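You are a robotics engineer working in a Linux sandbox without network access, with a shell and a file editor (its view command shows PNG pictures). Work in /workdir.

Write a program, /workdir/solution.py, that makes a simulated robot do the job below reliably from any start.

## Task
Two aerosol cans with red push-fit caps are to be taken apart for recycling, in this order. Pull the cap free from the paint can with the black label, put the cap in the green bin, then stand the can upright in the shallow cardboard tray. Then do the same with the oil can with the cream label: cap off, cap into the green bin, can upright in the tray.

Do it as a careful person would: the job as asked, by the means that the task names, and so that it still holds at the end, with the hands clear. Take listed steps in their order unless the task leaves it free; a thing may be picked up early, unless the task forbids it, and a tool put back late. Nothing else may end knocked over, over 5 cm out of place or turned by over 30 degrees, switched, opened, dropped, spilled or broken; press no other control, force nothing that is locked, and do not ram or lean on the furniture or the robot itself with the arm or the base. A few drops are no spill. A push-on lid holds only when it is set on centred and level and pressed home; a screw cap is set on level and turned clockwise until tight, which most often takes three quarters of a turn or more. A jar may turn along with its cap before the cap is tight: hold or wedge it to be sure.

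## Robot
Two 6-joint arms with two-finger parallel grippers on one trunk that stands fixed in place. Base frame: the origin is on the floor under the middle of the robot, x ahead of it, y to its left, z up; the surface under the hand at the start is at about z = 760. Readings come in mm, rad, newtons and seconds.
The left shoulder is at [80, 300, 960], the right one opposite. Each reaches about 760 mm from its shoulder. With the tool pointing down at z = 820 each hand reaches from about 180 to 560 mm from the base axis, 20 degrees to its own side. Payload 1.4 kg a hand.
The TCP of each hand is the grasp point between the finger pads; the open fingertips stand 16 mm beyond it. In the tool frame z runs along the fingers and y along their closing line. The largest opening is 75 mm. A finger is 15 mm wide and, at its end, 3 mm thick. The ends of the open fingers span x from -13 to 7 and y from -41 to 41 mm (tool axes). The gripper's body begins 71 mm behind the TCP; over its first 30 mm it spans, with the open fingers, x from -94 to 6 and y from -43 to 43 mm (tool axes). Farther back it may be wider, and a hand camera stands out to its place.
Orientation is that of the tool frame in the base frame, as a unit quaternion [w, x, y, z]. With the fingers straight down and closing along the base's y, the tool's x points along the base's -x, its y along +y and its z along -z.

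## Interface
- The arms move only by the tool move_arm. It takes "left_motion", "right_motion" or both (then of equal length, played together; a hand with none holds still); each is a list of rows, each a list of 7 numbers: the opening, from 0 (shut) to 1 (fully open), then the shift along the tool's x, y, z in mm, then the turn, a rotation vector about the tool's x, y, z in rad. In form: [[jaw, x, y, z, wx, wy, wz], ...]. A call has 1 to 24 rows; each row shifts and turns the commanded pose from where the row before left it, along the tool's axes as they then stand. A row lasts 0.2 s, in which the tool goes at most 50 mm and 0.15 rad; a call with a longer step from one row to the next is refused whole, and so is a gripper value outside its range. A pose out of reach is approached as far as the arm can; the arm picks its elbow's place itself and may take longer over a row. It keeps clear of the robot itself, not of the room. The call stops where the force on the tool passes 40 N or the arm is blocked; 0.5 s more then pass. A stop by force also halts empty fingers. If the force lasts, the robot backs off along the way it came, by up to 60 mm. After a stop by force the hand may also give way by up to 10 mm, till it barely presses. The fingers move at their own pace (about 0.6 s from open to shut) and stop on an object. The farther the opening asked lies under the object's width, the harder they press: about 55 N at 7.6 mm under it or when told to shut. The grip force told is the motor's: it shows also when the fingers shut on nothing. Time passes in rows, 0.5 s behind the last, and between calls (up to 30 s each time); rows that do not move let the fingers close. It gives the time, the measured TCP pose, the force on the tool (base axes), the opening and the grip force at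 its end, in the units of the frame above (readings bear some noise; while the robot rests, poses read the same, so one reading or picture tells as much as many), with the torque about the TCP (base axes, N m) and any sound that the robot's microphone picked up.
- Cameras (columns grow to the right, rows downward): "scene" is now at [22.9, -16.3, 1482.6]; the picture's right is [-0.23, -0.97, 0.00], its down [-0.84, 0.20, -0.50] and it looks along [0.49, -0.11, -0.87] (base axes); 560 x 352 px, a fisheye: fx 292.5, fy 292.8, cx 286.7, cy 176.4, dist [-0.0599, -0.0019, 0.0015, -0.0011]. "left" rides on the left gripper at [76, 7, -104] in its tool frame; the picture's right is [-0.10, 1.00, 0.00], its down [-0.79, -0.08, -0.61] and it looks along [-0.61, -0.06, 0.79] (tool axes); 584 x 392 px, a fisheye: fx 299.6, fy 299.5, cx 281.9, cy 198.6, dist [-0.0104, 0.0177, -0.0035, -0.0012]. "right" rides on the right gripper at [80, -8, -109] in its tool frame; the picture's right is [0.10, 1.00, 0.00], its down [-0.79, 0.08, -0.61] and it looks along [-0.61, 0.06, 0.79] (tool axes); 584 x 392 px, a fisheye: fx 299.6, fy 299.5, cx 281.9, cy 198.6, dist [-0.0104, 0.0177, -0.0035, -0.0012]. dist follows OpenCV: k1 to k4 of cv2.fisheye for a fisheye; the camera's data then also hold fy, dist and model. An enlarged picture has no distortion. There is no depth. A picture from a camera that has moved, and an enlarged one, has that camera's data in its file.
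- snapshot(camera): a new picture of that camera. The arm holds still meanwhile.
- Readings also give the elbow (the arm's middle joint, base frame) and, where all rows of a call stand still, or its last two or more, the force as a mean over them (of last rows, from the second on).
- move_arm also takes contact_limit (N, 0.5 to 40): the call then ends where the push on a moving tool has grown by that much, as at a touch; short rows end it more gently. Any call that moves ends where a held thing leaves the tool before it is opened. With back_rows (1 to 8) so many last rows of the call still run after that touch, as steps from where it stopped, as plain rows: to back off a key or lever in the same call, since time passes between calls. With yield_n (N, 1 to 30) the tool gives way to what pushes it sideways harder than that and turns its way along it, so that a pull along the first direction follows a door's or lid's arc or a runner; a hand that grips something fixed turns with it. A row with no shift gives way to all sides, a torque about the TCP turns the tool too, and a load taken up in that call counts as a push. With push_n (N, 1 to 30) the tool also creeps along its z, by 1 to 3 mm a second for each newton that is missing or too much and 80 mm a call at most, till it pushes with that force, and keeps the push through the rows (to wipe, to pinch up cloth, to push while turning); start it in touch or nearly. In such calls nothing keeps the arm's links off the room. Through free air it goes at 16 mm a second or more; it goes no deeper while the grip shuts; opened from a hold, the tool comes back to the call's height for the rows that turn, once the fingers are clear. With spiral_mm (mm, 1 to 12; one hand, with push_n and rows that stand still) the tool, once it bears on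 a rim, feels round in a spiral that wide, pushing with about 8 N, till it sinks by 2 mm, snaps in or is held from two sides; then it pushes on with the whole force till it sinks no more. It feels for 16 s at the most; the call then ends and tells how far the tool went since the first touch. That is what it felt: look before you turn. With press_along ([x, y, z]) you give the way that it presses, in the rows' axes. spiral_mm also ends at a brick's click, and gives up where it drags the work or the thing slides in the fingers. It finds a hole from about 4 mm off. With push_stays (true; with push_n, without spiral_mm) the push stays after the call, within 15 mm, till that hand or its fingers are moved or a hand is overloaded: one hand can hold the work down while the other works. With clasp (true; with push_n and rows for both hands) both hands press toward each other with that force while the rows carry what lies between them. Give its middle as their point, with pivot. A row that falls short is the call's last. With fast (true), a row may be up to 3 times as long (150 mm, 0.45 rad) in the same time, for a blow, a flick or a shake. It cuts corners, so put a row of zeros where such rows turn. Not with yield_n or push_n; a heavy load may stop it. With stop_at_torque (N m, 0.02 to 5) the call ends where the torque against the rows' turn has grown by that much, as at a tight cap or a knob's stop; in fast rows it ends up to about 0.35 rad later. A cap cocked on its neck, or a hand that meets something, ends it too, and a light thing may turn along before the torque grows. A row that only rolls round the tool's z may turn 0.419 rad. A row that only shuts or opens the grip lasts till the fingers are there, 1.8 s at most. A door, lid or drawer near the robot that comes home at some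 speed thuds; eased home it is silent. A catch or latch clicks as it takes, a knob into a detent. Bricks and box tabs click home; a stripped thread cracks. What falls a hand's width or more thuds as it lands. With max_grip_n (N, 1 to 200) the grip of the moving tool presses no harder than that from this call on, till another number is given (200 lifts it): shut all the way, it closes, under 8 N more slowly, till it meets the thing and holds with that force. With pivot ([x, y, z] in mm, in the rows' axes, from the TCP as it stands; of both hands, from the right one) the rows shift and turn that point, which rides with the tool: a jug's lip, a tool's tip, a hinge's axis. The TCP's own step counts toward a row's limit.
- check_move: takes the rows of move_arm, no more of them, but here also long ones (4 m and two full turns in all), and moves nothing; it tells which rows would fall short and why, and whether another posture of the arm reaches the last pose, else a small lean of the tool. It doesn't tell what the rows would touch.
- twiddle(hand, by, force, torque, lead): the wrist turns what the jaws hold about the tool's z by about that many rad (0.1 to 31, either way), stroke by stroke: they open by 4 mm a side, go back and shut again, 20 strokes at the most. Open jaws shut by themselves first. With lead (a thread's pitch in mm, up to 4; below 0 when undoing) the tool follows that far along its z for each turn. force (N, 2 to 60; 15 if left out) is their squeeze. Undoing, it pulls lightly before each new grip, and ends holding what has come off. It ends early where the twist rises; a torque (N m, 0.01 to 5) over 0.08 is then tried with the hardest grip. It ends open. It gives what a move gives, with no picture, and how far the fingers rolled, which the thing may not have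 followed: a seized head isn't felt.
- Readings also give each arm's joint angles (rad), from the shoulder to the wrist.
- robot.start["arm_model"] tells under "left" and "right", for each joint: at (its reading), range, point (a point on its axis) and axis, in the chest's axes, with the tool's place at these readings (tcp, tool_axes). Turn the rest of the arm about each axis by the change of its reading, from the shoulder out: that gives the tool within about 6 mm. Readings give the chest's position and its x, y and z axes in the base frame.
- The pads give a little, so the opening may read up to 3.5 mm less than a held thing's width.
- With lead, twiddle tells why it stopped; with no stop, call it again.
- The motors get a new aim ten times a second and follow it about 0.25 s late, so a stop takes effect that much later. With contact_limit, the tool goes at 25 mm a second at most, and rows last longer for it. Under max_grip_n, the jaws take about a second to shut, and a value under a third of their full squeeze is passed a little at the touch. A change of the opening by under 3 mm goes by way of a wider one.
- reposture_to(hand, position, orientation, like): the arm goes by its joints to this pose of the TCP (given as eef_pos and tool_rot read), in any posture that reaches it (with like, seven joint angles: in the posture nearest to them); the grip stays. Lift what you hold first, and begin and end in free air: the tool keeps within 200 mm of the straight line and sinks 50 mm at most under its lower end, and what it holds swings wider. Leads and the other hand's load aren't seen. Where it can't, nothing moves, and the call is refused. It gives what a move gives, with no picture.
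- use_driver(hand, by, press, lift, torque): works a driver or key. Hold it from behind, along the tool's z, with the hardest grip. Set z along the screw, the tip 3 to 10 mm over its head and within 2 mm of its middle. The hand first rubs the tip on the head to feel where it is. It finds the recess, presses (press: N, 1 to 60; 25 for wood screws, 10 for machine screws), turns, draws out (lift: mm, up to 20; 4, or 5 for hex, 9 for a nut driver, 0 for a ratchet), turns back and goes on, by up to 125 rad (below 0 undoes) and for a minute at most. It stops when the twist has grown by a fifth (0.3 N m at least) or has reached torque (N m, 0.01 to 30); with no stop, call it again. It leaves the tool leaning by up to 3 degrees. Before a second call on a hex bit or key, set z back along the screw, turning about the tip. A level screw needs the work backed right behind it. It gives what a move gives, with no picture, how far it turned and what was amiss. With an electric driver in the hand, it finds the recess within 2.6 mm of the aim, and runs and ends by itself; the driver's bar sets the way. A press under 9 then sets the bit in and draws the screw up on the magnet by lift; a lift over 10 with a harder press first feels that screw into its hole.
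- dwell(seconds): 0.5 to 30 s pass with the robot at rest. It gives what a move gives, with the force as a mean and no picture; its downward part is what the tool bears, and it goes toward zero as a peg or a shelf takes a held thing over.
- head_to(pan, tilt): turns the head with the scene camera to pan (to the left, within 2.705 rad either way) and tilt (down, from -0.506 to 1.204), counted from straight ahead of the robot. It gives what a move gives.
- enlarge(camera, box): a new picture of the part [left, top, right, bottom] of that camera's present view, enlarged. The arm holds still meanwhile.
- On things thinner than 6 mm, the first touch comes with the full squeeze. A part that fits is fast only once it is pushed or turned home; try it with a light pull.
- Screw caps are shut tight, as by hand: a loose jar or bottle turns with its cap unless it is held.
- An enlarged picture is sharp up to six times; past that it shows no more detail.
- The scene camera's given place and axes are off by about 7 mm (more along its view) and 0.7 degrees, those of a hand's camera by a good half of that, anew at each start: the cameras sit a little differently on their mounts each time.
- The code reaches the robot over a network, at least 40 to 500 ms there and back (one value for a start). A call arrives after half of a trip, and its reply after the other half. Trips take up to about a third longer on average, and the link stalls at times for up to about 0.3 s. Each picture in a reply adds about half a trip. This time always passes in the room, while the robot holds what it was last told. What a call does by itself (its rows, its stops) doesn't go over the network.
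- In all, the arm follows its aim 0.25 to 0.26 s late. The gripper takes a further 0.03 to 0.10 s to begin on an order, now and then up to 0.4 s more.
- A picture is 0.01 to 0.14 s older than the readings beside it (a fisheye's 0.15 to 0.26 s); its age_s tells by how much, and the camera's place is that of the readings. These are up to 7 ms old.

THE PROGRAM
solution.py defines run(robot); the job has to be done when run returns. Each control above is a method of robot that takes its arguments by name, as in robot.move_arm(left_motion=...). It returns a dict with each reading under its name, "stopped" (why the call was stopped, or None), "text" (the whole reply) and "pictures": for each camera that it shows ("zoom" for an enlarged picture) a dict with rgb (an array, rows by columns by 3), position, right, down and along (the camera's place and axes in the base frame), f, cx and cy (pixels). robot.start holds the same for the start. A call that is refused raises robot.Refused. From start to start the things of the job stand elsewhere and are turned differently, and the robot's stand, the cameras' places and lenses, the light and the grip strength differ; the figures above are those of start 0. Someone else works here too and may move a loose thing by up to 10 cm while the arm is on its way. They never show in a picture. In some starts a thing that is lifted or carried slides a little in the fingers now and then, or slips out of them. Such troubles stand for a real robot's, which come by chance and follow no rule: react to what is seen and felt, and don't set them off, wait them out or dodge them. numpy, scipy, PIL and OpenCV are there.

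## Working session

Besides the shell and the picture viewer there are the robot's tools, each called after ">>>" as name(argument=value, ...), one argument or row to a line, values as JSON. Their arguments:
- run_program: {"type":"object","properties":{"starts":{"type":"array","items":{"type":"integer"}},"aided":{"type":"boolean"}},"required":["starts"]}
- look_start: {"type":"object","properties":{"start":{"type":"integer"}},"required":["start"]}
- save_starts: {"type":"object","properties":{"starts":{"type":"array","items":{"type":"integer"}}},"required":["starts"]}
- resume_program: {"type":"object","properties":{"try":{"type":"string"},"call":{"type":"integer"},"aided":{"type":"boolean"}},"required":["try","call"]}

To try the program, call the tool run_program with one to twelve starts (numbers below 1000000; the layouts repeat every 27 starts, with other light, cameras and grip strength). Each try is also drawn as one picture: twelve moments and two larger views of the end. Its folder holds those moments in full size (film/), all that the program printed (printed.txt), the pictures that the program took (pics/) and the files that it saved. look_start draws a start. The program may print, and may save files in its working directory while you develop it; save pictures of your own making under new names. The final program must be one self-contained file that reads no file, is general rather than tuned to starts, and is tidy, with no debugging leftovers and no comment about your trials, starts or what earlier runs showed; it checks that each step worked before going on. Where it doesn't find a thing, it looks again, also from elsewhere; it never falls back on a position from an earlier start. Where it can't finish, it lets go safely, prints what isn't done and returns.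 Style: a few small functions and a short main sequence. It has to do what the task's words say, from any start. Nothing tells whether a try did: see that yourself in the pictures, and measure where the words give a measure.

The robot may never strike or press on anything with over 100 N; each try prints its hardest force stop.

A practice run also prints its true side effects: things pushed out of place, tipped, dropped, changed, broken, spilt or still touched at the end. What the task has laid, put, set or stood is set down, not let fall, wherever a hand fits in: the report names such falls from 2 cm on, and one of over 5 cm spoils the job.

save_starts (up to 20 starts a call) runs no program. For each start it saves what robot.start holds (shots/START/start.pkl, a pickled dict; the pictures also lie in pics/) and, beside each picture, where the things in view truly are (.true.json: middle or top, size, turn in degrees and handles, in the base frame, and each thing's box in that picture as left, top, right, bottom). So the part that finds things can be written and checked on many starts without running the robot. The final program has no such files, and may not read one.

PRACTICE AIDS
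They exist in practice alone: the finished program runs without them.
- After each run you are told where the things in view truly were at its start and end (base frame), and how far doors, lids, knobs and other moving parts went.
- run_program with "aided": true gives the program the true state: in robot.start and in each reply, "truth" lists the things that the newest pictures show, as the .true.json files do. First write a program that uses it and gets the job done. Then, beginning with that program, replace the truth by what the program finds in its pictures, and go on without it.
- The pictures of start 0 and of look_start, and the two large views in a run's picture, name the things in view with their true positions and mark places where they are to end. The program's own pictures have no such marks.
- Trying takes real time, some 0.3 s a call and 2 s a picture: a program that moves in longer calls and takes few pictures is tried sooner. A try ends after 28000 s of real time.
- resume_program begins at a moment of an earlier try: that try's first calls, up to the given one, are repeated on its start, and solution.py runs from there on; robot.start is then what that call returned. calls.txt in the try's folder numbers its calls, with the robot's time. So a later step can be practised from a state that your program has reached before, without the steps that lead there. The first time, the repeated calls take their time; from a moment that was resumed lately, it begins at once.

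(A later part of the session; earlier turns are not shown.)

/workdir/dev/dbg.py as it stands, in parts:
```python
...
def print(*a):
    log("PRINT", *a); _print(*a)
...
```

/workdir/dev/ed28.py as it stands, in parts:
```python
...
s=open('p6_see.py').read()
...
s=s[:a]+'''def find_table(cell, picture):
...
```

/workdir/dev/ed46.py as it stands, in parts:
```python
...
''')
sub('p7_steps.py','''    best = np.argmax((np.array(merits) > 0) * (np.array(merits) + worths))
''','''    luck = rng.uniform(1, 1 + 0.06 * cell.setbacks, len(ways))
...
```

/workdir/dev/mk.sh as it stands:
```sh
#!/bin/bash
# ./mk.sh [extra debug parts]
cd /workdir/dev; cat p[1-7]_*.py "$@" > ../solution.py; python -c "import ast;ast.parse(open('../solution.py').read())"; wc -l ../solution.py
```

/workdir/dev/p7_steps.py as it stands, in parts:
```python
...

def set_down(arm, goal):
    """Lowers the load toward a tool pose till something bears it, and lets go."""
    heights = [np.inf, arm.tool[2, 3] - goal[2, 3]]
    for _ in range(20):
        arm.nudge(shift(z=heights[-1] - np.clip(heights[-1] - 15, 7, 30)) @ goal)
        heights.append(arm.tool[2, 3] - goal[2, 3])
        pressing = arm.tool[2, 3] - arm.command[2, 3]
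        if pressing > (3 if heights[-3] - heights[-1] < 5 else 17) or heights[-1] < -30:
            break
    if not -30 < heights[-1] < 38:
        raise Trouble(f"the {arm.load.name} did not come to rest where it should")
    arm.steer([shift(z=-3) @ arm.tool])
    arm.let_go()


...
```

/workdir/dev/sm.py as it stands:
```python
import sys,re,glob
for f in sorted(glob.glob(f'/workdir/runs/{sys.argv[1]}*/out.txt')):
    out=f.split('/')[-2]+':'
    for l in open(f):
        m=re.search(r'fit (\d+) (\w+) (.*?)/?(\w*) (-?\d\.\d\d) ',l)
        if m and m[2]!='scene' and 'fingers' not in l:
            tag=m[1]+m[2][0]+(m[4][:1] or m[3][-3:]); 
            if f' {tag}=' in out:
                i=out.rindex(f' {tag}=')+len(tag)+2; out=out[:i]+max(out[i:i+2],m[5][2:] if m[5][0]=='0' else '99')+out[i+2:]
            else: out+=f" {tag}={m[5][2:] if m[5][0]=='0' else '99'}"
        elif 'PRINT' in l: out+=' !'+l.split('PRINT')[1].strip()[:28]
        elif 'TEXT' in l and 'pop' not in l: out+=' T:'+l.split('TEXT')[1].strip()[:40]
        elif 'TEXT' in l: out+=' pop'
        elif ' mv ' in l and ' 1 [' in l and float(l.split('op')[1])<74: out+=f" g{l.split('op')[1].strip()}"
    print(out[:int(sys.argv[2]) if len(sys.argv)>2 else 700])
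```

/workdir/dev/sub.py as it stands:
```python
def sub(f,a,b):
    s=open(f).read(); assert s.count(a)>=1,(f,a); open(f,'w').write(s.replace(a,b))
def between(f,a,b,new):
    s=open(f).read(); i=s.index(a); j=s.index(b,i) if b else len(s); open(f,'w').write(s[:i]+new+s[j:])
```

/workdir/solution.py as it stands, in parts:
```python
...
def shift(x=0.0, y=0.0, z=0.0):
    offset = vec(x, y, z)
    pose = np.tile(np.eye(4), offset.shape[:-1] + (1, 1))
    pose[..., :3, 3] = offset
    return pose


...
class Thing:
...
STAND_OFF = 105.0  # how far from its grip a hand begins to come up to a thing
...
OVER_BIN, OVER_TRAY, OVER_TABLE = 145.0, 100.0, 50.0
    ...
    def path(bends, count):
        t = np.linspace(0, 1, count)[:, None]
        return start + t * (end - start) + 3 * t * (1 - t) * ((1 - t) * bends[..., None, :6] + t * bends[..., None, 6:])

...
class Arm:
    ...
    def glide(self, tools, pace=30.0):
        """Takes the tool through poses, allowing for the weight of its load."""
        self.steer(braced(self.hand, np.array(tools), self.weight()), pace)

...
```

```bash
cd /workdir/dev; cat t_s9.py; cat t_s8.py; cat dbg.py
```

```text
import sys,glob,re,pickle,numpy as np
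np.set_printoptions(precision=0,suppress=True,linewidth=200)
rows=[]
for f in sorted(glob.glob('/workdir/runs/'+sys.argv[1]+'*/out.txt')):
    L=open(f).read().split('\n'); P=pickle.load(open(f.replace('out.txt','log.pkl'),'rb'))
    def tr(p):
        th=p['truth'] or []; th=th['things'] if isinstance(th,dict) else th; return {t['name']:t for t in th}
    S=[p for p in P if p['camera']=='scene']
    st=[(float(l.split()[0]),re.search(r' stand (\w+) \[(.*?)\]p(-?\d+)',l)) for l in L if re.search(r' stand (\w+) \[',l)]
    if len(st)!=2: continue
    for (t,m),n in zip(st,('spray can','penetrating oil can')):
        before=[p for p in S if p['clock']<=t+.1][-1]; after=[p for p in S if p['clock']>t+.1 and n in tr(p)]
        if n not in tr(before) or not after: continue
        T=before['tools'][m[1]]; h=T[:2,2]/np.linalg.norm(T[:2,2]); R=np.array([h,[-h[1],h[0]]])
        b,a=tr(before)[n],tr(after[0])[n]
        g=np.array(m[2].split(),float)
        rows.append((f.split('/')[-2],n[:5],m[1][0],m[3],R@(np.array(b['centre'][:2])-T[:2,3]),b['centre'][2]-T[2,3],R@(np.array(a['centre'][:2])-g[:2]),(a['yaw']-b['yaw']+180)%360-180,b['size']))
for r in sorted(rows,key=lambda r:-np.linalg.norm(r[6]))[:14]: print(f"{r[0]:16} {r[1]} {r[2]} p{r[3]} held(along,across) {r[4]} dz {r[5]:.0f}  stood {r[6]} turned {r[7]:.0f}",r[8])
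print(len(rows)); 
for k in (4,6): a=np.array([r[k] for r in rows]); print(a.mean(0),a.std(0))
for p in ('15','25','35','45'):
    a=np.array([r[6] for r in rows if r[3]==p]); print(p,len(a),a.mean(0),a.std(0))
import sys,glob,re,pickle,numpy as np
np.set_printoptions(precision=0,suppress=True,linewidth=200)
def depth(c,yaw,p):
    a=np.radians(yaw); d=np.subtract(p,c[:2]); return 192-max(abs(d@[np.cos(a),np.sin(a)]),abs(d@[-np.sin(a),np.cos(a)]))
out=[]
for f in sorted(glob.glob('/workdir/runs/'+sys.argv[1]+'*/out.txt')):
    L=open(f).read().split('\n'); P=pickle.load(open(f.replace('out.txt','log.pkl'),'rb'))
    T=[p['truth'] for p in P if p['camera']=='scene' and p['truth']]
    if not T: continue
    th=T[-1]; th=th['things'] if isinstance(th,dict) else th; th={t['name']:t for t in th}
    if not all(k in th for k in('spray can','penetrating oil can','small cardboard tray')): continue
    tray=th['small cardboard tray']
    st=[]
    for i,l in enumerate(L):
        m=re.search(r' stand (\w+) \[(.*?)\]p(-?\d+)',l)
        if m:
            tr=[k for k in L[max(0,i-3):i] if 'tray/' in k]
            if tr: st.append((m[1],np.array(m[2].split(),float),m[3],np.array(re.search(r'\[(.*)\]',tr[0])[1].replace('-',' -').split(),float)))
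    if len(st)!=2: continue
    for (h,g,p,tr),n in zip(st,('spray can','penetrating oil can')):
        c=np.array(th[n]['centre'][:2]); out.append((depth(tray['centre'],tray['yaw'],c),f.split('/')[-2],h[0],p,depth(tr,tr[2],g[:2]),c-g[:2],tr[:2]-tray['centre'][:2]))
for o in sorted(out,key=lambda o:o[0])[:16]: print(f"{o[1]:16} {o[2]} p{o[3]} true depth {o[0]:.0f} planned {o[4]:.0f} can err {o[5]} tray err {o[6]}")
d=np.array([(o[0],o[4]) for o in out]); print(len(d),'planned',np.percentile(d[:,1],[0,10,50,90]),'loss',np.percentile(d[:,1]-d[:,0],[50,75,90,97,100]))
for h in 'lr':
    e=np.array([o[5] for o in out if o[2]==h]); print(h,len(e),e.mean(0),e.std(0))
e=np.array([o[6] for o in out]); print('tray',e.mean(0),e.std(0))


# ================================================================ debugging only
import pickle, time, traceback
np.set_printoptions(precision=1, suppress=True, linewidth=200)
_out, _fits, _state = open("out.txt", "w"), [], {}
def log(*a):
    _print(f"{_state.get('clock', 0):6.1f}", *a, file=_out, flush=True)
def _short(a):
    if isinstance(a, Arm): return a.hand
    if isinstance(a, (Thing, Box)): return a.name
    if isinstance(a, np.ndarray) and a.shape == (4, 4): return f"{a[:3, 3].round()}p{np.degrees(np.arcsin(np.clip(-a[2, 2], -1, 1))):.0f}"
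    return ""
def _wrap(name):
    inner = globals()[name]
    def outer(*a, **k):
        log(name, *filter(None, map(_short, a)))
        return inner(*a, **k)
    globals()[name] = outer
for _name in "survey grasp pull_cap hand_over set_down put_aside put_in_bin stand withdraw".split(): _wrap(_name)
_call = Cell.call
def _logged_call(self, control, **k):
    robot = self.robot
    class Spy:
        Refused = robot.Refused
        def __getattr__(s, n):
            def f(**kk):
                r = getattr(robot, n)(**kk); _state["clock"] = r["clock"]; _state["reply"] = r; return r
            return f
    self.robot = Spy()
    try:
        return _call(self, control, **k)
    finally:
        self.robot = robot
        r = _state["reply"]
        extra = [l for l in r["text"].split("\n") if l.strip() and not l.startswith(("left", "right", "chest", "head", "clock", "stops so far", "picture")) or "out of reach" in l]
        for arm in self.arms:
            rows = k.get(arm.hand + "_motion")
            if rows:
                rot = np.degrees(Rotation.from_matrix(arm.command[:3, :3] @ arm.tool[:3, :3].T).as_rotvec())
                log("   mv", arm.hand[0], len(rows), arm.tool[:3, 3], "off", (arm.command - arm.tool)[:3, 3], rot, "F", np.array(r[arm.hand + "_force"]).round(), "op", arm.opening)
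        if extra: log("   TEXT", extra)
Cell.call = _logged_call
_snapshot = Cell.snapshot
def _logged_snapshot(self, camera, box=None):
    robot = self.robot
    class Spy:
        def snapshot(s, **k):
            r = robot.snapshot(**k); _state["truth"] = r.get("truth"); return r
        def enlarge(s, **k): return robot.enlarge(**k)
    self.robot = Spy()
    try: picture = _snapshot(self, camera, box)
    finally: self.robot = robot
    picture.update(truth=_state["truth"], camera="zoom" if box else camera, clock=_state.get("clock"), tools={a.hand: a.tool for a in self.arms}, fits=[])
    _fits.append(picture)
    return picture
Cell.snapshot = _logged_snapshot
_fit = fit
def fit(picture, colour, outline, place, seeds, blur):
    score, pose, numbers = _fit(picture, colour, outline, place, seeds, blur)
    who = getattr(outline, "__self__", None)
    name = f"{who.name}/{getattr(who, 'kind', '')}" if who else "fingers"
    o = outline(picture["position"], pose[None])
    picture["fits"].append(dict(name=name, score=score, pose=pose, numbers=numbers, hidden=picture["hidden"] > 0, start=place(*seeds.mean(0)[:, None])[0],
                                uv=project(picture, o[0])[0][abs(o[2][0]).sum(-1) > 0]))
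    if picture["camera"] != "scene" or score > 0.15:
        log("  fit", len(_fits) - 1, picture["camera"], name, f"{score:.2f}", np.where(abs(seeds.std(0)) < 1, np.degrees(numbers), numbers))
    return score, pose, numbers
_light = Arm.too_light
def _logged_light(self):
    axis = pivots(self.hand, posture_of(self.hand, self.tool))[0][:3, 1]
    commands = np.array([self.command, braced(self.hand, self.tool, CAN_WEIGHT)])
    log("  WEIGH", np.degrees(Rotation.from_matrix((self.tool @ inverse(commands))[:, :3, :3]).as_rotvec() @ axis))
    return _light(self)
Arm.too_light = _logged_light
_print = print
def print(*a):
    log("PRINT", *a); _print(*a)
_run = run
def run(robot):
    t0 = time.process_time()
    try: _run(robot)
    except Exception: log(traceback.format_exc()); _print("CRASH", traceback.format_exc()[-100:])
    finally:
        for p in _fits:
            p["jpg"] = cv2.imencode(".jpg", p.pop("rgb"), [1, 96, cv2.IMWRITE_JPEG_SAMPLING_FACTOR, 0x111111])[1]
            p["hidden"] = np.packbits(p["hidden"] > 0)
            for f in p["fits"]: f["hidden"] = np.packbits(f["hidden"])
        pickle.dump(_fits, open("log.pkl", "wb")); log("cpu", time.process_time() - t0)
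```

```bash
cd /workdir/dev; cat > /tmp/e.py <<'EOF'
from sub import *
sub("p7_steps.py", '''    set_down(arm, goal)
    arm.glide([shift(z=OVER_TABLE) @ arm.tool], 20.0)
    arm.glide([arm.tool @ shift(z=-STAND_OFF / 2)])
''', '''    set_down(arm, goal)
    arm.glide([shift(z=OVER_TABLE + 15) @ arm.tool], 20.0)
    arm.glide([arm.tool @ shift(z=-STAND_OFF / 2)])
''')
EOF
PYTHONPATH=. python /tmp/e.py; ./mk.sh dbg.py; python - <<'EOF'
import numpy as np, sys
sys.path.insert(0,'/workdir')
import os; os.chdir('/tmp')
import solution as s
print(s.MOST_LEAN*np.tanh(np.array((np.zeros(3),np.ones(3)))/s.MOST_LEAN))
EOF
awk 'length>120{print FILENAME": "FNR}' /workdir/dev/p[1-7]_*.py
```

```text
1609 ../solution.py
[[0.  0.  0. ]
 [0.3 0.3 0.3]]
```

>>> run_program(
  starts=[810016,5404,810001,810002,810006,810008,810010,810012],
  aided=true,
)

```text
start 810016: the program ran to its end; ended at 564 s after 223 calls; force stops 0; side effects: none; picture: runs/051_start810016/film.png
truly, at the start (base frame, mm): spray can middle [337.0, -168.0, 849.0], turned 146.0 degrees; lid middle [337.0, -168.0, 933.0], turned 146.0 degrees; bin green top [533.0, 41.0, 764.0], turned 125.0 degrees; small cardboard tray middle [771.0, -204.0, 796.0], turned -139.0 degrees; penetrating oil can middle [779.0, 334.0, 841.0], turned 131.0 degrees; lid middle [779.0, 334.0, 913.0], turned 131.0 degrees; parts bin middle [533.0, 41.0, 822.0], turned 125.0 degrees
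truly, at the end (base frame, mm): spray can middle [679.0, -267.0, 853.0], turned 173.0 degrees; lid middle [483.0, 44.0, 790.0], turned 79.0 degrees; small cardboard tray middle [772.0, -204.0, 796.0], turned -139.0 degrees; penetrating oil can middle [675.0, -136.0, 845.0], turned -8.0 degrees; lid middle [572.0, 82.0, 797.0], turned 26.0 degrees
Both caps are in the bin and both cans stand in the tray.

start 5404: the program ran to its end; ended at 471 s after 193 calls; force stops 0; side effects: none; picture: runs/051_start5404/film.png
truly, at the start (base frame, mm): spray can middle [374.0, -166.0, 849.0], turned -25.0 degrees; lid middle [374.0, -166.0, 933.0], turned -25.0 degrees; bin green top [390.0, 113.0, 764.0], turned 180.0 degrees; small cardboard tray middle [750.0, 100.0, 796.0], turned -90.0 degrees; penetrating oil can middle [502.0, 309.0, 841.0], turned -168.0 degrees; lid middle [502.0, 309.0, 913.0], turned -168.0 degrees; parts bin middle [390.0, 113.0, 822.0], turned 180.0 degrees
truly, at the end (base frame, mm): spray can middle [620.0, -23.0, 853.0], turned -58.0 degrees; lid middle [356.0, 179.0, 790.0], turned -57.0 degrees; bin green top [391.0, 114.0, 764.0], turned 180.0 degrees; small cardboard tray middle [750.0, 100.0, 796.0], turned -90.0 degrees; penetrating oil can middle [641.0, 209.0, 845.0], turned 168.0 degrees; lid middle [355.0, 88.0, 787.0], turned -171.0 degrees
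Both caps are in the bin and both cans stand in the tray.

start 810001: the program ran to its end; ended at 524 s after 216 calls; force stops 0; side effects: none; picture: runs/051_start810001/film.png
truly, at the start (base frame, mm): spray can middle [233.0, -194.0, 849.0], turned -91.0 degrees; lid middle [233.0, -194.0, 933.0], turned -91.0 degrees; bin green top [412.0, -82.0, 764.0], turned 122.0 degrees; small cardboard tray middle [664.0, -359.0, 796.0], turned 67.0 degrees; penetrating oil can middle [663.0, 193.0, 841.0], turned -82.0 degrees; lid middle [663.0, 193.0, 913.0], turned -82.0 degrees; parts bin middle [412.0, -82.0, 822.0], turned 122.0 degrees
truly, at the end (base frame, mm): spray can middle [705.0, -490.0, 853.0], turned -171.0 degrees; lid middle [441.0, -27.0, 790.0], turned 149.0 degrees; bin green top [412.0, -82.0, 764.0], turned 122.0 degrees; small cardboard tray middle [664.0, -358.0, 796.0], turned 67.0 degrees; penetrating oil can middle [684.0, -380.0, 845.0], turned -120.0 degrees; lid middle [359.0, -73.0, 787.0], turned -128.0 degrees
Both caps are in the bin and both cans stand in the tray.

start 810002: the program ran to its end; ended at 505 s after 216 calls; force stops 0; side effects: none; picture: runs/051_start810002/film.png
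truly, at the start (base frame, mm): spray can middle [477.0, -221.0, 849.0], turned -6.0 degrees; lid middle [477.0, -221.0, 933.0], turned -6.0 degrees; bin green top [445.0, -50.0, 764.0], turned 0.0 degrees; small cardboard tray middle [819.0, -144.0, 796.0], turned -47.0 degrees; penetrating oil can middle [581.0, 230.0, 841.0], turned 51.0 degrees; lid middle [581.0, 230.0, 913.0], turned 51.0 degrees; parts bin middle [445.0, -50.0, 822.0], turned 0.0 degrees
truly, at the end (base frame, mm): spray can middle [673.0, -133.0, 853.0], turned -4.0 degrees; lid middle [409.0, 15.0, 790.0], turned -40.0 degrees; bin green top [445.0, -50.0, 764.0], turned 0.0 degrees; small cardboard tray middle [819.0, -144.0, 796.0], turned -47.0 degrees; penetrating oil can middle [750.0, -255.0, 845.0], turned 45.0 degrees; lid middle [412.0, -88.0, 787.0], turned 56.0 degrees
Both caps are in the bin and both cans stand in the tray.

start 810006: the program ran to its end; ended at 512 s after 217 calls; force stops 0; side effects: none; picture: runs/051_start810006/film.png
truly, at the start (base frame, mm): spray can middle [481.0, -251.0, 849.0], turned 77.0 degrees; lid middle [481.0, -251.0, 933.0], turned 77.0 degrees; bin green top [463.0, -54.0, 764.0], turned 167.0 degrees; small cardboard tray middle [797.0, -221.0, 796.0], turned 98.0 degrees; penetrating oil can middle [589.0, 256.0, 841.0], turned 14.0 degrees; lid middle [589.0, 256.0, 913.0], turned 14.0 degrees; parts bin middle [463.0, -54.0, 822.0], turned 167.0 degrees
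truly, at the end (base frame, mm): spray can middle [707.0, -327.0, 853.0], turned 64.0 degrees; lid middle [447.0, 20.0, 790.0], turned 31.0 degrees; small cardboard tray middle [797.0, -221.0, 796.0], turned 98.0 degrees; penetrating oil can middle [692.0, -214.0, 845.0], turned 1.0 degrees; lid middle [422.0, -84.0, 787.0], turned 13.0 degrees
Both caps are in the bin and both cans stand in the tray.

start 810008: the program ran to its end; ended at 431 s after 184 calls; force stops 0; side effects: none; picture: runs/051_start810008/film.png
truly, at the start (base frame, mm): spray can middle [308.0, -563.0, 849.0], turned -50.0 degrees; lid middle [308.0, -563.0, 933.0], turned -50.0 degrees; bin green top [369.0, -222.0, 764.0], turned 18.0 degrees; small cardboard tray middle [777.0, -393.0, 796.0], turned 87.0 degrees; penetrating oil can middle [458.0, 12.0, 841.0], turned -121.0 degrees; lid middle [458.0, 12.0, 913.0], turned -121.0 degrees; parts bin middle [369.0, -222.0, 822.0], turned 18.0 degrees
truly, at the end (base frame, mm): spray can middle [664.0, -440.0, 853.0], turned -43.0 degrees; lid middle [359.0, -290.0, 790.0], turned 26.0 degrees; bin green top [369.0, -222.0, 764.0], turned 18.0 degrees; small cardboard tray middle [777.0, -393.0, 796.0], turned 87.0 degrees; penetrating oil can middle [677.0, -304.0, 845.0], turned 168.0 degrees; lid middle [326.0, -205.0, 787.0], turned -129.0 degrees
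Both caps are in the bin and both cans stand in the tray.

start 810010: the program ran to its end; ended at 447 s after 181 calls; force stops 0; side effects: none; picture: runs/051_start810010/film.png
truly, at the start (base frame, mm): spray can middle [395.0, -459.0, 849.0], turned 36.0 degrees; lid middle [395.0, -459.0, 933.0], turned 36.0 degrees; bin green top [380.0, -239.0, 764.0], turned 178.0 degrees; small cardboard tray middle [710.0, -39.0, 796.0], turned -5.0 degrees; penetrating oil can middle [425.0, 55.0, 841.0], turned -41.0 degrees; lid middle [425.0, 55.0, 913.0], turned -41.0 degrees; parts bin middle [380.0, -239.0, 822.0], turned 178.0 degrees
truly, at the end (base frame, mm): spray can middle [606.0, -89.0, 853.0], turned 34.0 degrees; lid middle [347.0, -173.0, 790.0], turned 43.0 degrees; bin green top [381.0, -238.0, 764.0], turned 178.0 degrees; small cardboard tray middle [710.0, -39.0, 796.0], turned -5.0 degrees; penetrating oil can middle [612.0, 29.0, 845.0], turned -98.0 degrees; lid middle [345.0, -266.0, 787.0], turned -93.0 degrees
Both caps are in the bin and both cans stand in the tray.

start 810012: the program ran to its end; ended at 449 s after 182 calls; force stops 0; side effects: none; picture: runs/051_start810012/film.png
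truly, at the start (base frame, mm): spray can middle [536.0, -138.0, 849.0], turned -110.0 degrees; lid middle [536.0, -138.0, 933.0], turned -110.0 degrees; bin green top [420.0, 88.0, 764.0], turned -19.0 degrees; small cardboard tray middle [740.0, 163.0, 796.0], turned -90.0 degrees; penetrating oil can middle [459.0, 427.0, 841.0], turned -97.0 degrees; lid middle [459.0, 427.0, 913.0], turned -97.0 degrees; parts bin middle [420.0, 88.0, 822.0], turned -19.0 degrees
truly, at the end (base frame, mm): spray can middle [637.0, 259.0, 853.0], turned -89.0 degrees; lid middle [438.0, 129.0, 796.0], turned -127.0 degrees; bin green top [420.0, 88.0, 764.0], turned -19.0 degrees; small cardboard tray middle [740.0, 163.0, 796.0], turned -90.0 degrees; penetrating oil can middle [616.0, 106.0, 845.0], turned -153.0 degrees; lid middle [372.0, 59.0, 787.0], turned -127.0 degrees
Both caps are in the bin and both cans stand in the tray.
```

```bash
cd /workdir/dev; python t_s9.py 051; python t_s8.py 051 | head -8; grep -h "PRINT" ../runs/051*/out.txt | sort | uniq -c | sort -rn | head; python sm.py 051 | head -40
```

```text
051_start810012  penet l p35 held(along,across) [-9.  4.] dz -33  stood [-10.  10.] turned 0 [66.0, 66.0, 162.0]
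051_start810010  penet r p25 held(along,across) [-7. -3.] dz -32  stood [-11.  -6.] turned 0 [66.0, 66.0, 162.0]
051_start5404    spray r p35 held(along,across) [-11.  -6.] dz -33  stood [ -5. -10.] turned -1 [66.0, 66.0, 179.0]
051_start5404    penet l p35 held(along,across) [-12.  -2.] dz -20  stood [-9.  1.] turned 0 [66.0, 66.0, 162.0]
051_start810012  spray l p25 held(along,across) [-6.  2.] dz -39  stood [-4.  7.] turned -1 [66.0, 66.0, 179.0]
051_start810008  spray r p35 held(along,across) [-13.   1.] dz -34  stood [-8. -2.] turned -1 [66.0, 66.0, 179.0]
051_start810008  penet r p35 held(along,across) [-10.   1.] dz -30  stood [-2. -4.] turned -2 [66.0, 66.0, 162.0]
051_start810010  spray r p25 held(along,across) [-14.   0.] dz -27  stood [-2. -3.] turned -2 [66.0, 66.0, 179.0]
8
[-10.  -0.] [3. 3.]
[-6. -1.] [3. 6.]
15 0 nan nan
25 3 [-6. -0.] [4. 6.]
35 5 [-7. -1.] [3. 6.]
45 0 nan nan
051_start5404    r p35 true depth 62 planned 74 can err [ -1. -11.] tray err [-12.   6.]
051_start810002  r p15 true depth 66 planned 77 can err [-9.  5.] tray err [-16.   8.]
051_start810012  l p35 true depth 68 planned 74 can err [ 2. 14.] tray err [-9. -6.]
051_start810016  r p35 true depth 77 planned 94 can err [-5.  0.] tray err [-15.   5.]
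051_start810016  r p25 true depth 80 planned 95 can err [-7. -2.] tray err [-13.   2.]
051_start810008  r p35 true depth 82 planned 96 can err [-8.  0.] tray err [-6.  8.]
051_start5404    l p35 true depth 83 planned 94 can err [-8.  5.] tray err [-4.  6.]
051_start810002  r p25 true depth 84 planned 94 can err [-10.  -1.] tray err [-11.  18.]
      1  560.0 PRINT Both caps are in the bin and both cans stand in the tray.
      1  520.8 PRINT Both caps are in the bin and both cans stand in the tray.
      1  508.6 PRINT Both caps are in the bin and both cans stand in the tray.
      1  501.8 PRINT Both caps are in the bin and both cans stand in the tray.
      1  468.0 PRINT Both caps are in the bin and both cans stand in the tray.
      1  446.2 PRINT Both caps are in the bin and both cans stand in the tray.
      1  443.7 PRINT Both caps are in the bin and both cans stand in the tray.
      1  427.9 PRINT Both caps are in the bin and both cans stand in the tray.
051_start5404: 1zc=69 2zc=82 3rc=82 4rc=69 g63.6 5lc=59 6lc=56 g64.4 pop 7rbin=94 9rb=65 10rb=54 g64.0 13zb=58 14zc=82 15lc=88 16lc=73 g63.6 17rc=57 18rc=49 19rc=53 g64.0 pop 20lbin=85 22lb=36 23lb=38 g64.2 26zb=58 27zb=54 !Both caps are in the bin and
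051_start810001: 1zc=69 2zc=78 3rc=80 4rc=88 g63.7 5lc=54 6lc=59 g64.4 pop 7rbin=99 9rb=52 10rb=44 g63.3 13zb=54 14zc=77 15lc=93 16lc=73 17lc=78 g63.3 18rc=53 19rc=51 g63.0 pop 20lbin=99 22lb=39 23lb=36 24lb=37 g64.0 25rb=48 26rb=43 27rb=42 g63.7 30zb=53 31zb=63 !Both caps are in the bin and
051_start810002: 1zc=77 2zc=87 3rc=70 4rc=67 g63.8 5lc=61 6lc=59 7lc=61 g64.6 pop 8rbin=86 10rb=58 11rb=51 g63.5 14zb=56 15zc=87 16lc=94 17lc=79 g63.8 18rc=47 19rc=42 20rc=44 g63.8 pop 21lbin=99 23lb=37 24lb=34 g64.2 25rb=46 26rb=45 27rb=44 g63.8 30zb=56 31zb=54 !Both caps are in the bin and
051_start810006: 1zc=71 2zc=82 3rc=84 4rc=68 g63.8 5lc=61 6lc=53 g64.6 pop 7rbin=99 9rb=60 10rb=60 g63.8 13zb=57 14zc=81 15lc=98 16lc=84 g63.6 17rc=47 18rc=42 19rc=46 g63.6 pop 20lbin=82 22lb=38 23lb=37 g64.2 24rb=51 25rb=47 26rb=43 g64.4 29zb=56 30zb=64 !Both caps are in the bin and
051_start810008: 1zc=79 2zc=78 3rc=91 4rc=78 g63.9 5lc=64 6lc=59 g64.8 pop 7rbin=93 9rb=48 10rb=53 g64.2 13zb=55 14zc=78 15rc=81 16rc=64 g63.5 17lc=61 T:['left hand out of reach, approached as  T:['left hand out of reach, approached as  T:['left hand out of reach, approached as  T:['left hand out of reach, approached as  18lc=62 g64.2 pop 19rbin=99 21rb=34 22rb=44 g63.9 25zb=55 26zb=51 !Both caps are in the bin and
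051_start810010: 1zc=74 2zc=75 3rc=96 4rc=79 g63.4 5lc=63 6lc=54 g64.5 pop 7rbin=89 9rb=68 10rb=60 g63.4 13zb=61 14zc=75 15rc=84 16rc=78 g63.8 17lc=66 18lc=65 g64.3 pop 19rbin=87 21rb=49 22rb=42 g64.5 25zb=61 26zb=52 !Both caps are in the bin and
051_start810012: 1zc=69 2zc=76 3lc=84 4lc=81 g63.7 5rc=49 6rc=41 g63.7 pop 7lbin=88 9lb=55 10lb=60 g64.6 13zb=52 14zc=76 15lc=91 16lc=77 g64.2 17rc=52 18rc=52 g64.4 pop 19lbin=99 21lb=43 22lb=44 g64.4 25zb=51 26zb=39 !Both caps are in the bin and
051_start810016: 1zc=66 2zc=76 3rc=77 4rc=73 g63.7 5lc=50 6lc=52 7lc=52 g64.3 pop 8rbin=99 10rb=69 11rb=62 12rb=65 g63.0 15zb=55 16zc=76 17lc=68 18lc=58 g64.0 19rc=54 20rc=56 g64.6 pop 21lbin=93 23lb=47 24lb=48 g64.0 25rb=54 26rb=46 g64.6 29zb=54 30zb=53 !Both caps are in the bin and/workdir/dev/t_s9.py:22: RuntimeWarning: Mean of empty slice.
  a=np.array([r[6] for r in rows if r[3]==p]); print(p,len(a),a.mean(0),a.std(0))
numpy/_core/_methods.py:144: RuntimeWarning: invalid value encountered in scalar divide
  ret = ret.dtype.type(ret / rcount)
numpy/_core/_methods.py:222: RuntimeWarning: Degrees of freedom <= 0 for slice
  ret = _var(a, axis=axis, dtype=dtype, out=out, ddof=ddof,
numpy/_core/_methods.py:180: RuntimeWarning: invalid value encountered in divide
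  arrmean = um.true_divide(arrmean, div, out=arrmean,
numpy/_core/_methods.py:214: RuntimeWarning: invalid value encountered in scalar divide
  ret = ret.dtype.type(ret / rcount)
```

View /workdir/runs/051_start810016/film.png

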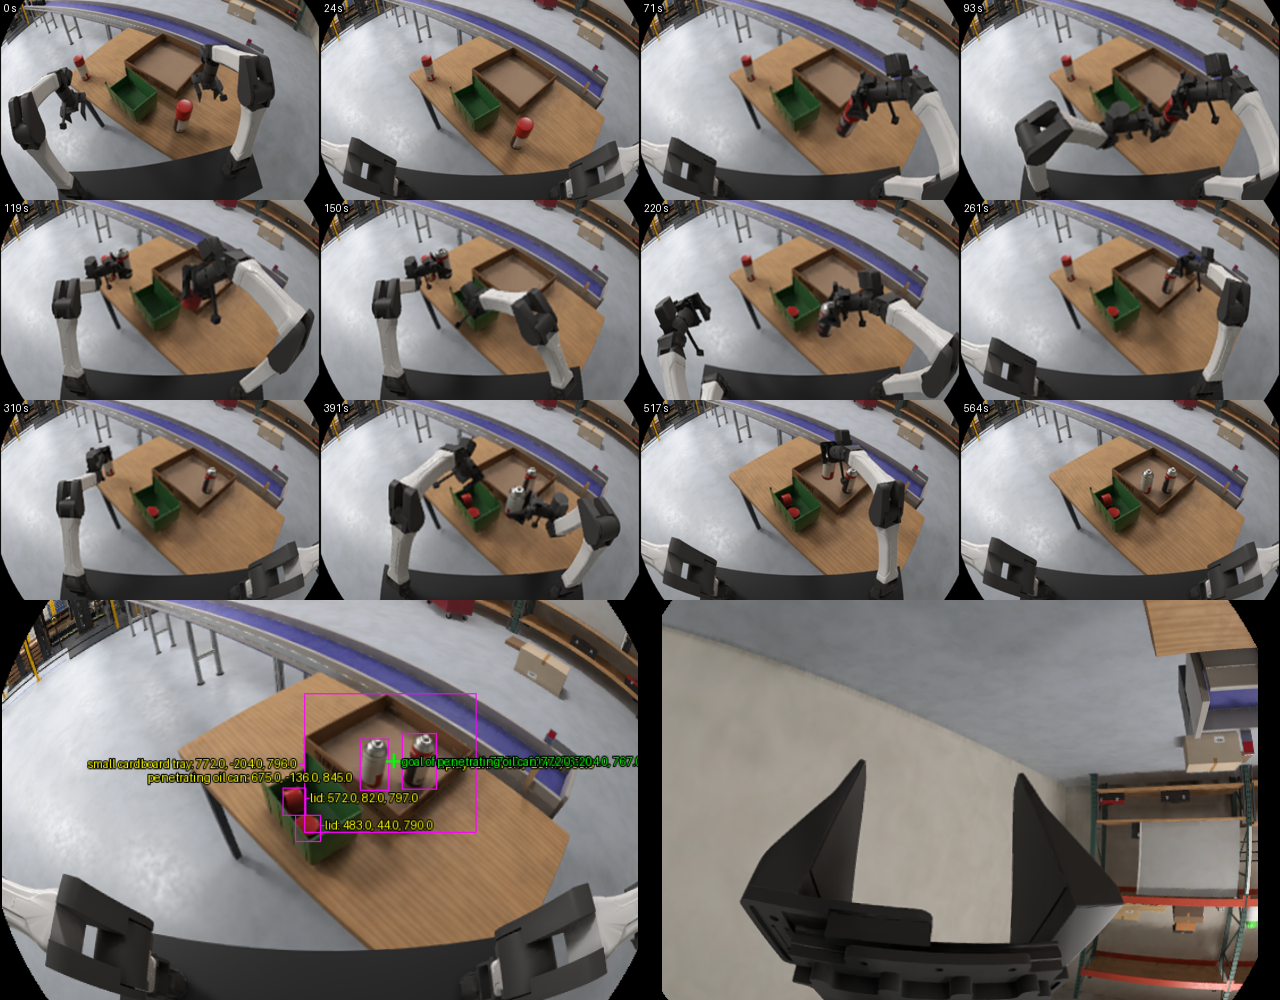

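```bash
cd /workdir/dev; ./mk.sh; mkdir -p bak51; cp p[1-7]_*.py ../solution.py bak51/; md5sum ../solution.py; python unused.py; awk 'length>120{print FILENAME": "FNR}' ../solution.py; grep -n -i "truth\|pickle\|open(\|debug\|start 0\|trial\|aided" ../solution.py; python -m pyflakes ../solution.py 2>&1 | head; cat p1_head.py p2_vision.py
```

```text
1520 ../solution.py
1b3062238c8dcb09cb2a2136a5b7a70c  ../solution.py
long fit 29
long round_outline 31
long plan_bin 26
long plan_meeting 25
long plan_route 29
long pick_up 24
unused def __init__
unused def __init__
unused name _ 129
unused name _ 1214
unused name _ 1332
unused name _ 1460
unused name _ 1511
unused name _ 162
unused name _ 162
unused name _ 237
unused name _ 524
unused name _ 854
unused name _ 1005
unused name _ 1084
unused name _ 1179
unused name _ 1198
unused name _ 1280
unused name _ 658
unused name _ 880
unused name _ 941
150 functions
python3.13: No module named pyflakes
"""Pulls the caps off two aerosol cans, bins the caps and stands the cans in the tray.

One hand lifts a can by its cap, the other grips its foot, and they pull apart. The first hand
sets the cap down in the bin, takes the can back and stands it in the tray. What a hand can't
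bring to its place goes to the other one by way of the table. After any trouble the robot looks
at the scene anew and carries on from what it finds.

Lengths are in mm and angles in rad, in the base frame. A pose is a 4 x 4 matrix, and most
functions also take whole stacks of poses. The pose of a can, cap or box has its origin in the
middle of the foot and its z along the axis.
"""
from dataclasses import dataclass, replace
from functools import partial

import cv2
import numpy as np
from scipy.spatial import ConvexHull
from scipy.spatial.transform import Rotation, Slerp

TABLE = 760.0  # the height of its top
RADIUS = 33.0  # of the cans and their caps
CAN_WEIGHT, PULL = 4.0, 6.0  # newtons that an arm is braced for
rng = np.random.default_rng(0)


class Trouble(Exception):
    """A step did not work out; the scene has to be looked at anew."""


# ---------------------------------------------------------------- poses

def vec(x, y, z):
    return np.stack(np.broadcast_arrays(x, y, z), -1).astype(float)


def shift(x=0.0, y=0.0, z=0.0):
    offset = vec(x, y, z)
    pose = np.tile(np.eye(4), offset.shape[:-1] + (1, 1))
    pose[..., :3, 3] = offset
    return pose


def turn(axis, angle):
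    i, j = {"x": (1, 2), "y": (2, 0), "z": (0, 1)}[axis]
    pose = np.tile(np.eye(4), np.shape(angle) + (1, 1))
    pose[..., i, i] = pose[..., j, j] = np.cos(angle)
    pose[..., j, i] = np.sin(angle)
    pose[..., i, j] = -np.sin(angle)
    return pose


def make_pose(position, axes):
    pose = shift(*np.moveaxis(position, -1, 0))
    pose[..., :3, :3] = axes
    return pose


def tip(point, about_x, about_y):
    """A tilt about a point."""
    return shift(*point) @ turn("x", about_x) @ turn("y", about_y) @ shift(*-point)


def aim(heading, pitch):
    """A tool that points toward a heading and down by a pitch, its jaws level."""
    return turn("z", heading) @ turn("y", np.pi / 2 + pitch)


def carry(pose, points):
    """Points (n, 3) given in a frame, or in each of a stack of frames, in the base frame."""
    return points @ np.swapaxes(pose[..., :3, :3], -1, -2) + pose[..., None, :3, 3]


def inverse(pose):
    return np.linalg.inv(pose)


def norm(vectors):
    return np.sqrt((vectors * vectors).sum(-1))


def grid(*axes):
    """All combinations of the values, one flat array for each axis."""
    return [a.ravel() for a in np.meshgrid(*axes, indexing="ij")]


def best_index(values):
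    return np.unravel_index(np.argmax(values), values.shape)


def search(merit, seeds, spread, rounds=5, brood=400):
    """Improves on rows of numbers in ever finer steps; returns the best merit and its row."""
    guesses = seeds
    for stage in np.linspace(0, 1, rounds):
        merits = np.concatenate([merit(part, stage) for part in np.array_split(guesses, 1 + len(guesses) // 1500)])
        elite = guesses[np.argsort(-merits)[:int(brood * (0.12 - 0.1 * stage))]]
        first, second, third = elite[rng.integers(len(elite), size=(3, brood))]
        noise = rng.normal(size=first.shape) * rng.uniform(0.2, 1, (brood, 1)) * spread * 0.06 ** stage
        guesses = np.vstack([elite, first + noise + (second - third) * rng.uniform(0, 0.7, (brood, 1))])
    return merits.max(), elite[0]


def scatter(middle, spread, count=1500):
    return rng.normal(middle, spread, (count, len(spread)))


# ---------------------------------------------------------------- pictures

NEUTRAL = 0.25  # the score of an edge that is out of view
PRIOR = 0.005  # how strongly a fit keeps to its seeds


def project(picture, points):
    """Pixel columns and rows at which points show."""
    axes = np.stack([picture["right"], picture["down"], picture["along"]], 1)
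    x, y, z = np.moveaxis(((points - picture["position"]) @ axes).astype(np.float32), -1, 0)
    off = np.sqrt(x * x + y * y) + 1e-6
    angle = np.arctan2(off, z)
    bent = np.minimum(angle, 1.3)
    scale = (angle * np.polyval([*picture["dist"][::-1], 1], bent * bent) if "dist" in picture else np.tan(bent)) / off
    return np.stack([picture["cx"] + picture["f"] * x * scale, picture["cy"] + picture["fy"] * y * scale], -1)


def on_level(picture, mask, level):
    """The points at a height that the pixels of a mask show, as far as they are near."""
    x = (columns - picture["cx"]) / picture["f"]
    y = (rows - picture["cy"]) / picture["fy"]
    angle = off = np.hypot(x, y) + 1e-9
    for _ in range(6):
        angle = off / np.polyval([*picture["dist"][::-1], 1], angle * angle)
    rays = vec(x * np.sin(angle) / off, y * np.sin(angle) / off, np.cos(angle))
    rays = rays @ np.stack([picture["right"], picture["down"], picture["along"]])
    rays = rays[rays[:, 2] < -0.2]
    points = picture["position"] + rays * (level - picture["position"][2]) / rays[:, 2:]
    return points[norm(points[:, :2]) < 1400]


def sample(image, pixels):
    """The image's values at rows of pixels; zero outside it."""
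    return cv2.remap(image, pixels.astype(np.float32), None, cv2.INTER_LINEAR)


def tint(picture, colour):
    """How much each pixel has of a colour, from 0 to 1."""
    rgb = cv2.GaussianBlur(picture["rgb"].astype(np.float32), (0, 0), 0.7)
    r, g, b = np.moveaxis(rgb, -1, 0)
    total = r + g + b + 30
    if colour == "red":
        level = (np.minimum(r - g, r - 2 * g + b) / total - 0.04) / 0.25
    elif colour == "green":
        level = ((g - np.maximum(r, b)) / total - 0.01) / 0.12
    elif colour == "brown":
        level = (np.minimum(r - g, 1.5 * (g - b)) / total - 0.02) / 0.05
    else:
        level = 1 - np.log(total / 60) / 2.5
    return np.clip(level, 0, 1)


def patches(picture, colour, least=20):
    """Masks of the patches of a colour, the largest first."""
    mask = (tint(picture, colour) > 0.5) & (picture["hidden"] == 0)
    _, labels, stats, _ = cv2.connectedComponentsWithStats(mask.astype(np.uint8))
    areas = stats[1:, cv2.CC_STAT_AREA]
    return [labels == 1 + i for i in np.argsort(-areas) if areas[i] >= least]


def hide(picture, points, rim=2):
    """Leaves the convex shape of these points out of all later searches in a picture."""
    hull = cv2.convexHull(np.round(project(picture, points)).astype(np.int32))
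    cv2.fillConvexPoly(picture["hidden"], hull, 1)
    cv2.polylines(picture["hidden"], [hull], True, 1, 2 * rim)


def without(picture, solids):
    """A copy of a picture with some blocks left out."""
    picture = dict(picture, hidden=picture["hidden"].copy())
    for solid in solids:
        hide(picture, carry(solid.pose, vec(*grid(*np.outer(solid.half, [-1, 0, 1]), [0, solid.height]))), rim=1)
    return picture


def edge_maps(picture, colour):
    """For each pixel: the direction of any edge, the directions in which a colour and darkness
    grow, and whether it is in view."""
    image = cv2.GaussianBlur(np.log(picture["rgb"].astype(np.float32) + 20), (0, 0), 0.8)
    gy, gx = np.gradient(2 * image - 1.4 * image.mean(-1, keepdims=True), axis=(0, 1))
    strength = np.sqrt((gx * gx + gy * gy).sum(-1))
    weight = (0.6 + np.minimum(strength, 0.4)) / (strength * strength + 0.04 ** 2)
    maps = np.dstack([(gx * gx - gy * gy).sum(-1) * weight, 2 * (gx * gy).sum(-1) * weight,
                      *np.gradient(5 * tint(picture, colour))[::-1], *np.gradient(7 * tint(picture, "dark"))[::-1]])
    return maps * (1 - picture["hidden"])[..., None]


def trace(picture, outline):
    """An outline in a picture: its pixels, the inward direction at each, and its weights."""
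    points, tangents, weights = outline
    pixels = project(picture, points)
    along = project(picture, points + tangents) - pixels
    return pixels, along[..., ::-1] * np.float32([1, -1]) / (norm(along)[..., None] + 1e-9), weights


def agreement(maps, in_view, pixels, normals, weights):
    """How well traced outlines lie on edges. What is out of view counts as middling."""
    x, y = normals[..., 0], normals[..., 1]
    plain, tinted = sample(maps[0], pixels), sample(maps[1], pixels)
    scores = (weights[..., 0] * (plain[..., 0] * (x * x - y * y) + plain[..., 1] * 2 * x * y)
              + weights[..., 1] * (tinted[..., 0] * x + tinted[..., 1] * y)
              + weights[..., 2] * (tinted[..., 2] * x + tinted[..., 3] * y))
    return (scores + NEUTRAL * abs(weights).sum(-1) * (1 - sample(in_view, pixels))).mean(-1)


def fit(picture, colour, outline, place, seeds, blur):
    """Searches for the numbers from which place makes the pose whose outline fits best. The best
    seeds climb on their own, from coarse to fine. Returns a score, the pose and the numbers."""
    maps, in_view = edge_maps(picture, colour), 1 - picture["hidden"]
    mean, spread, size = seeds.mean(0), seeds.std(0), seeds.shape[1]

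    def traced(rows):
        return trace(picture, outline(picture["position"], place(*rows.reshape(-1, size).T)))

    guesses = seeds[:, None]
    for stage in np.linspace(0, 1, 10):
        sigma, count = blur * (0.6 / blur) ** stage, int(64 / 16 ** stage)
        blurred = np.split(cv2.GaussianBlur(maps, (0, 0), sigma) * (np.hypot(sigma, 1.3) / 1.43).item(), [2], -1)
        scores = agreement(blurred, in_view, *traced(guesses)).reshape(guesses.shape[:2])
        merits = scores - PRIOR * (((guesses - mean) / spread) ** 2).sum(-1)
        best = np.argsort(-merits.max(1))[:count]
        rows, scores = guesses[best, merits[best].argmax(1)], scores[best, merits[best].argmax(1)]
        # The next steps are shaped so that each moves the outline by about the blur.
        probes = rows[:, None] + np.eye(size + 1, size, -1) * spread / 100
        pixels, normals = (part.reshape(count, size + 1, -1, 2) for part in traced(probes)[:2])
        slopes = ((pixels[:, 1:] - pixels[:, :1]) * normals[:, :1]).sum(-1) * 100 / sigma
        shape = np.linalg.cholesky(inverse(slopes @ slopes.swapaxes(1, 2) * size / slopes.shape[2] + 4 * np.eye(size)))
        lengths = np.linspace(0, 1.5, int(200 / count ** 0.6))[:, None]
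        steps = lengths * rng.normal(size=(count, len(lengths), size))
        guesses = rows[:, None] + steps @ shape.swapaxes(1, 2) * spread
    pixels, _, weights = traced(rows[0])
    weights, seen = abs(weights).sum(-1), sample(in_view, pixels)
    score = (scores[0] - NEUTRAL * (weights * (1 - seen)).mean()) / max((weights * seen).mean(), 0.4 * weights.mean())
    return score, place(*rows[:1].T)[0], rows[0]


def best_fit(fits):
    return max(fits, key=lambda found: found[0])


# ---------------------------------------------------------------- outlines

FINGER_EDGE = np.array([[-43, 0, -43], [-23, 0, -11.7], [-6.2, 0, 11.7], [7, 0, 13.3],
                        [7, 2.4, 14], [7, 5, 0], [7, 7.1, -12.5], [7, 21.6, -47.2]])


def join(parts):
    """One outline from parts: points, tangents, and the weights there of any edge, of an edge
    with the colour inside, and of one that is darker inside."""
    weights = [np.stack([np.broadcast_to(weight, part[0].shape[:2]) for weight in (*part[2:], 0, 0)[:3]], -1)
               for part in parts]
    return (np.concatenate([part[0] for part in parts], 1),
            np.concatenate([np.broadcast_to(part[1], part[0].shape) for part in parts], 1),
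            np.concatenate(weights, 1, dtype=np.float32))


def line(start, end, count, *weights):
    steps = (np.arange(count)[:, None] + 0.5) / count
    run = (end - start)[:, None]
    return start[:, None] + steps * run, run / norm(run)[..., None], *weights


def finger_outline(_eye, tools):
    """The open fingers, as their hand's camera sees them."""
    parts = []
    for side in (1, -1):
        corners = carry(tools, ((FINGER_EDGE + [0, 37.5, 0]) * [1, side, 1])[::side])
        parts += [line(corners[:, i], corners[:, i + 1], count, 1.0, 0, -0.7)
                  for i, count in enumerate((12, 10, 6, 3, 6, 6, 12)[::side])]
    return join(parts)


def box_outline(eye, poses, size, front, green):
    """An open box, whose wall at +x is front high: its rim, its walls' lower edges, its corners.
    It is green, or else its walls are darker than its floor and the table."""
    corners = np.array([[1, -1, 1], [1, 1, 1], [-1, 1, 1], [-1, -1, 1]]) * size * [0.5, 0.5, 1]
    rim = carry(poses, corners - np.sign(corners) * [2, 2, 0])
    low = carry(poses, np.minimum(corners - np.sign(corners) * [2, 2, 0], [np.inf, np.inf, front]))
    foot = carry(poses, corners * [1, 1, 0] - np.sign(corners) * [3, 3, 0])
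    outer = np.cross(np.roll(rim, -1, 1) - rim, eye - rim)[..., 2:] < 0
    parts, dark = [], 0.0 if green else 0.5
    for i, top in enumerate((low, rim, rim, rim)):
        j, near, side = (i + 1) % 4, outer[:, i], 1.0 * outer[:, i] - outer[:, i - 1]
        inward = np.where(near, -dark, dark)
        parts += [line(top[:, i], top[:, j], 16, 1.0, green * ~near, inward),
                  line(foot[:, i], foot[:, j], 12, np.where(near | (not green), 0.7, 0), green * near, -inward),
                  line(rim[:, i], foot[:, i], 6, 0.3 + 0.5 * abs(side), green * side, dark * side)]
    return join(parts)


def round_outline(eye, poses, sides, rings):
    """A body of revolution. Sides are (radius, height, radius, height, points, red, dark); rings
    are (radius, height, kind, points, red, dark), of the kinds "top", "foot", "band" and "cup"."""
    axis, foot = poses[:, :3, 2], poses[:, :3, 3]
    above = ((eye - foot) * axis).sum(-1)
    front = eye - foot - above[:, None] * axis
    distance = norm(front) + 1e-6
    front, across = front / distance[:, None], np.cross(axis, front) / distance[:, None]
    graze = np.arccos(np.minimum(RADIUS / distance, 1))[:, None]

    def spoke(angle):
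        return np.cos(angle)[..., None] * front[:, None] + np.sin(angle)[..., None] * across[:, None]

    def at(radius, height, angle):
        return (foot + height * axis)[:, None] + radius * spoke(angle)

    parts = []
    for r0, h0, r1, h1, count, *tints in sides:
        cosine = ((r0 - (above - h0) * (r0 - r1) / (h1 - h0)) / distance)[:, None]
        angle, weights = np.arccos(np.clip(cosine, -1, 1)), [weight * (abs(cosine) < 1) for weight in (1, *tints)]
        parts += [line(at(r0, h0, angle)[:, 0], at(r1, h1, angle)[:, 0], count, *weights),
                  line(at(r1, h1, -angle)[:, 0], at(r0, h0, -angle)[:, 0], count, *weights)]
    for radius, height, kind, count, *tints in rings:
        higher = (above > height)[:, None]
        far = {"top": higher, "foot": ~higher}.get(kind, np.zeros_like(higher))
        span = np.pi if kind == "cup" else 0.9 * np.where(far, np.pi - graze, graze)
        angle = np.pi * far + span * np.linspace(-1, 1, count)
        sense = np.where(far != (kind == "top"), -1, 1)[..., None]
        parts.append((at(radius, height, angle), sense * spoke(angle + np.pi / 2),
                      1.0 * higher if kind == "cup" else 1.0, *tints))
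    return join(parts)
```

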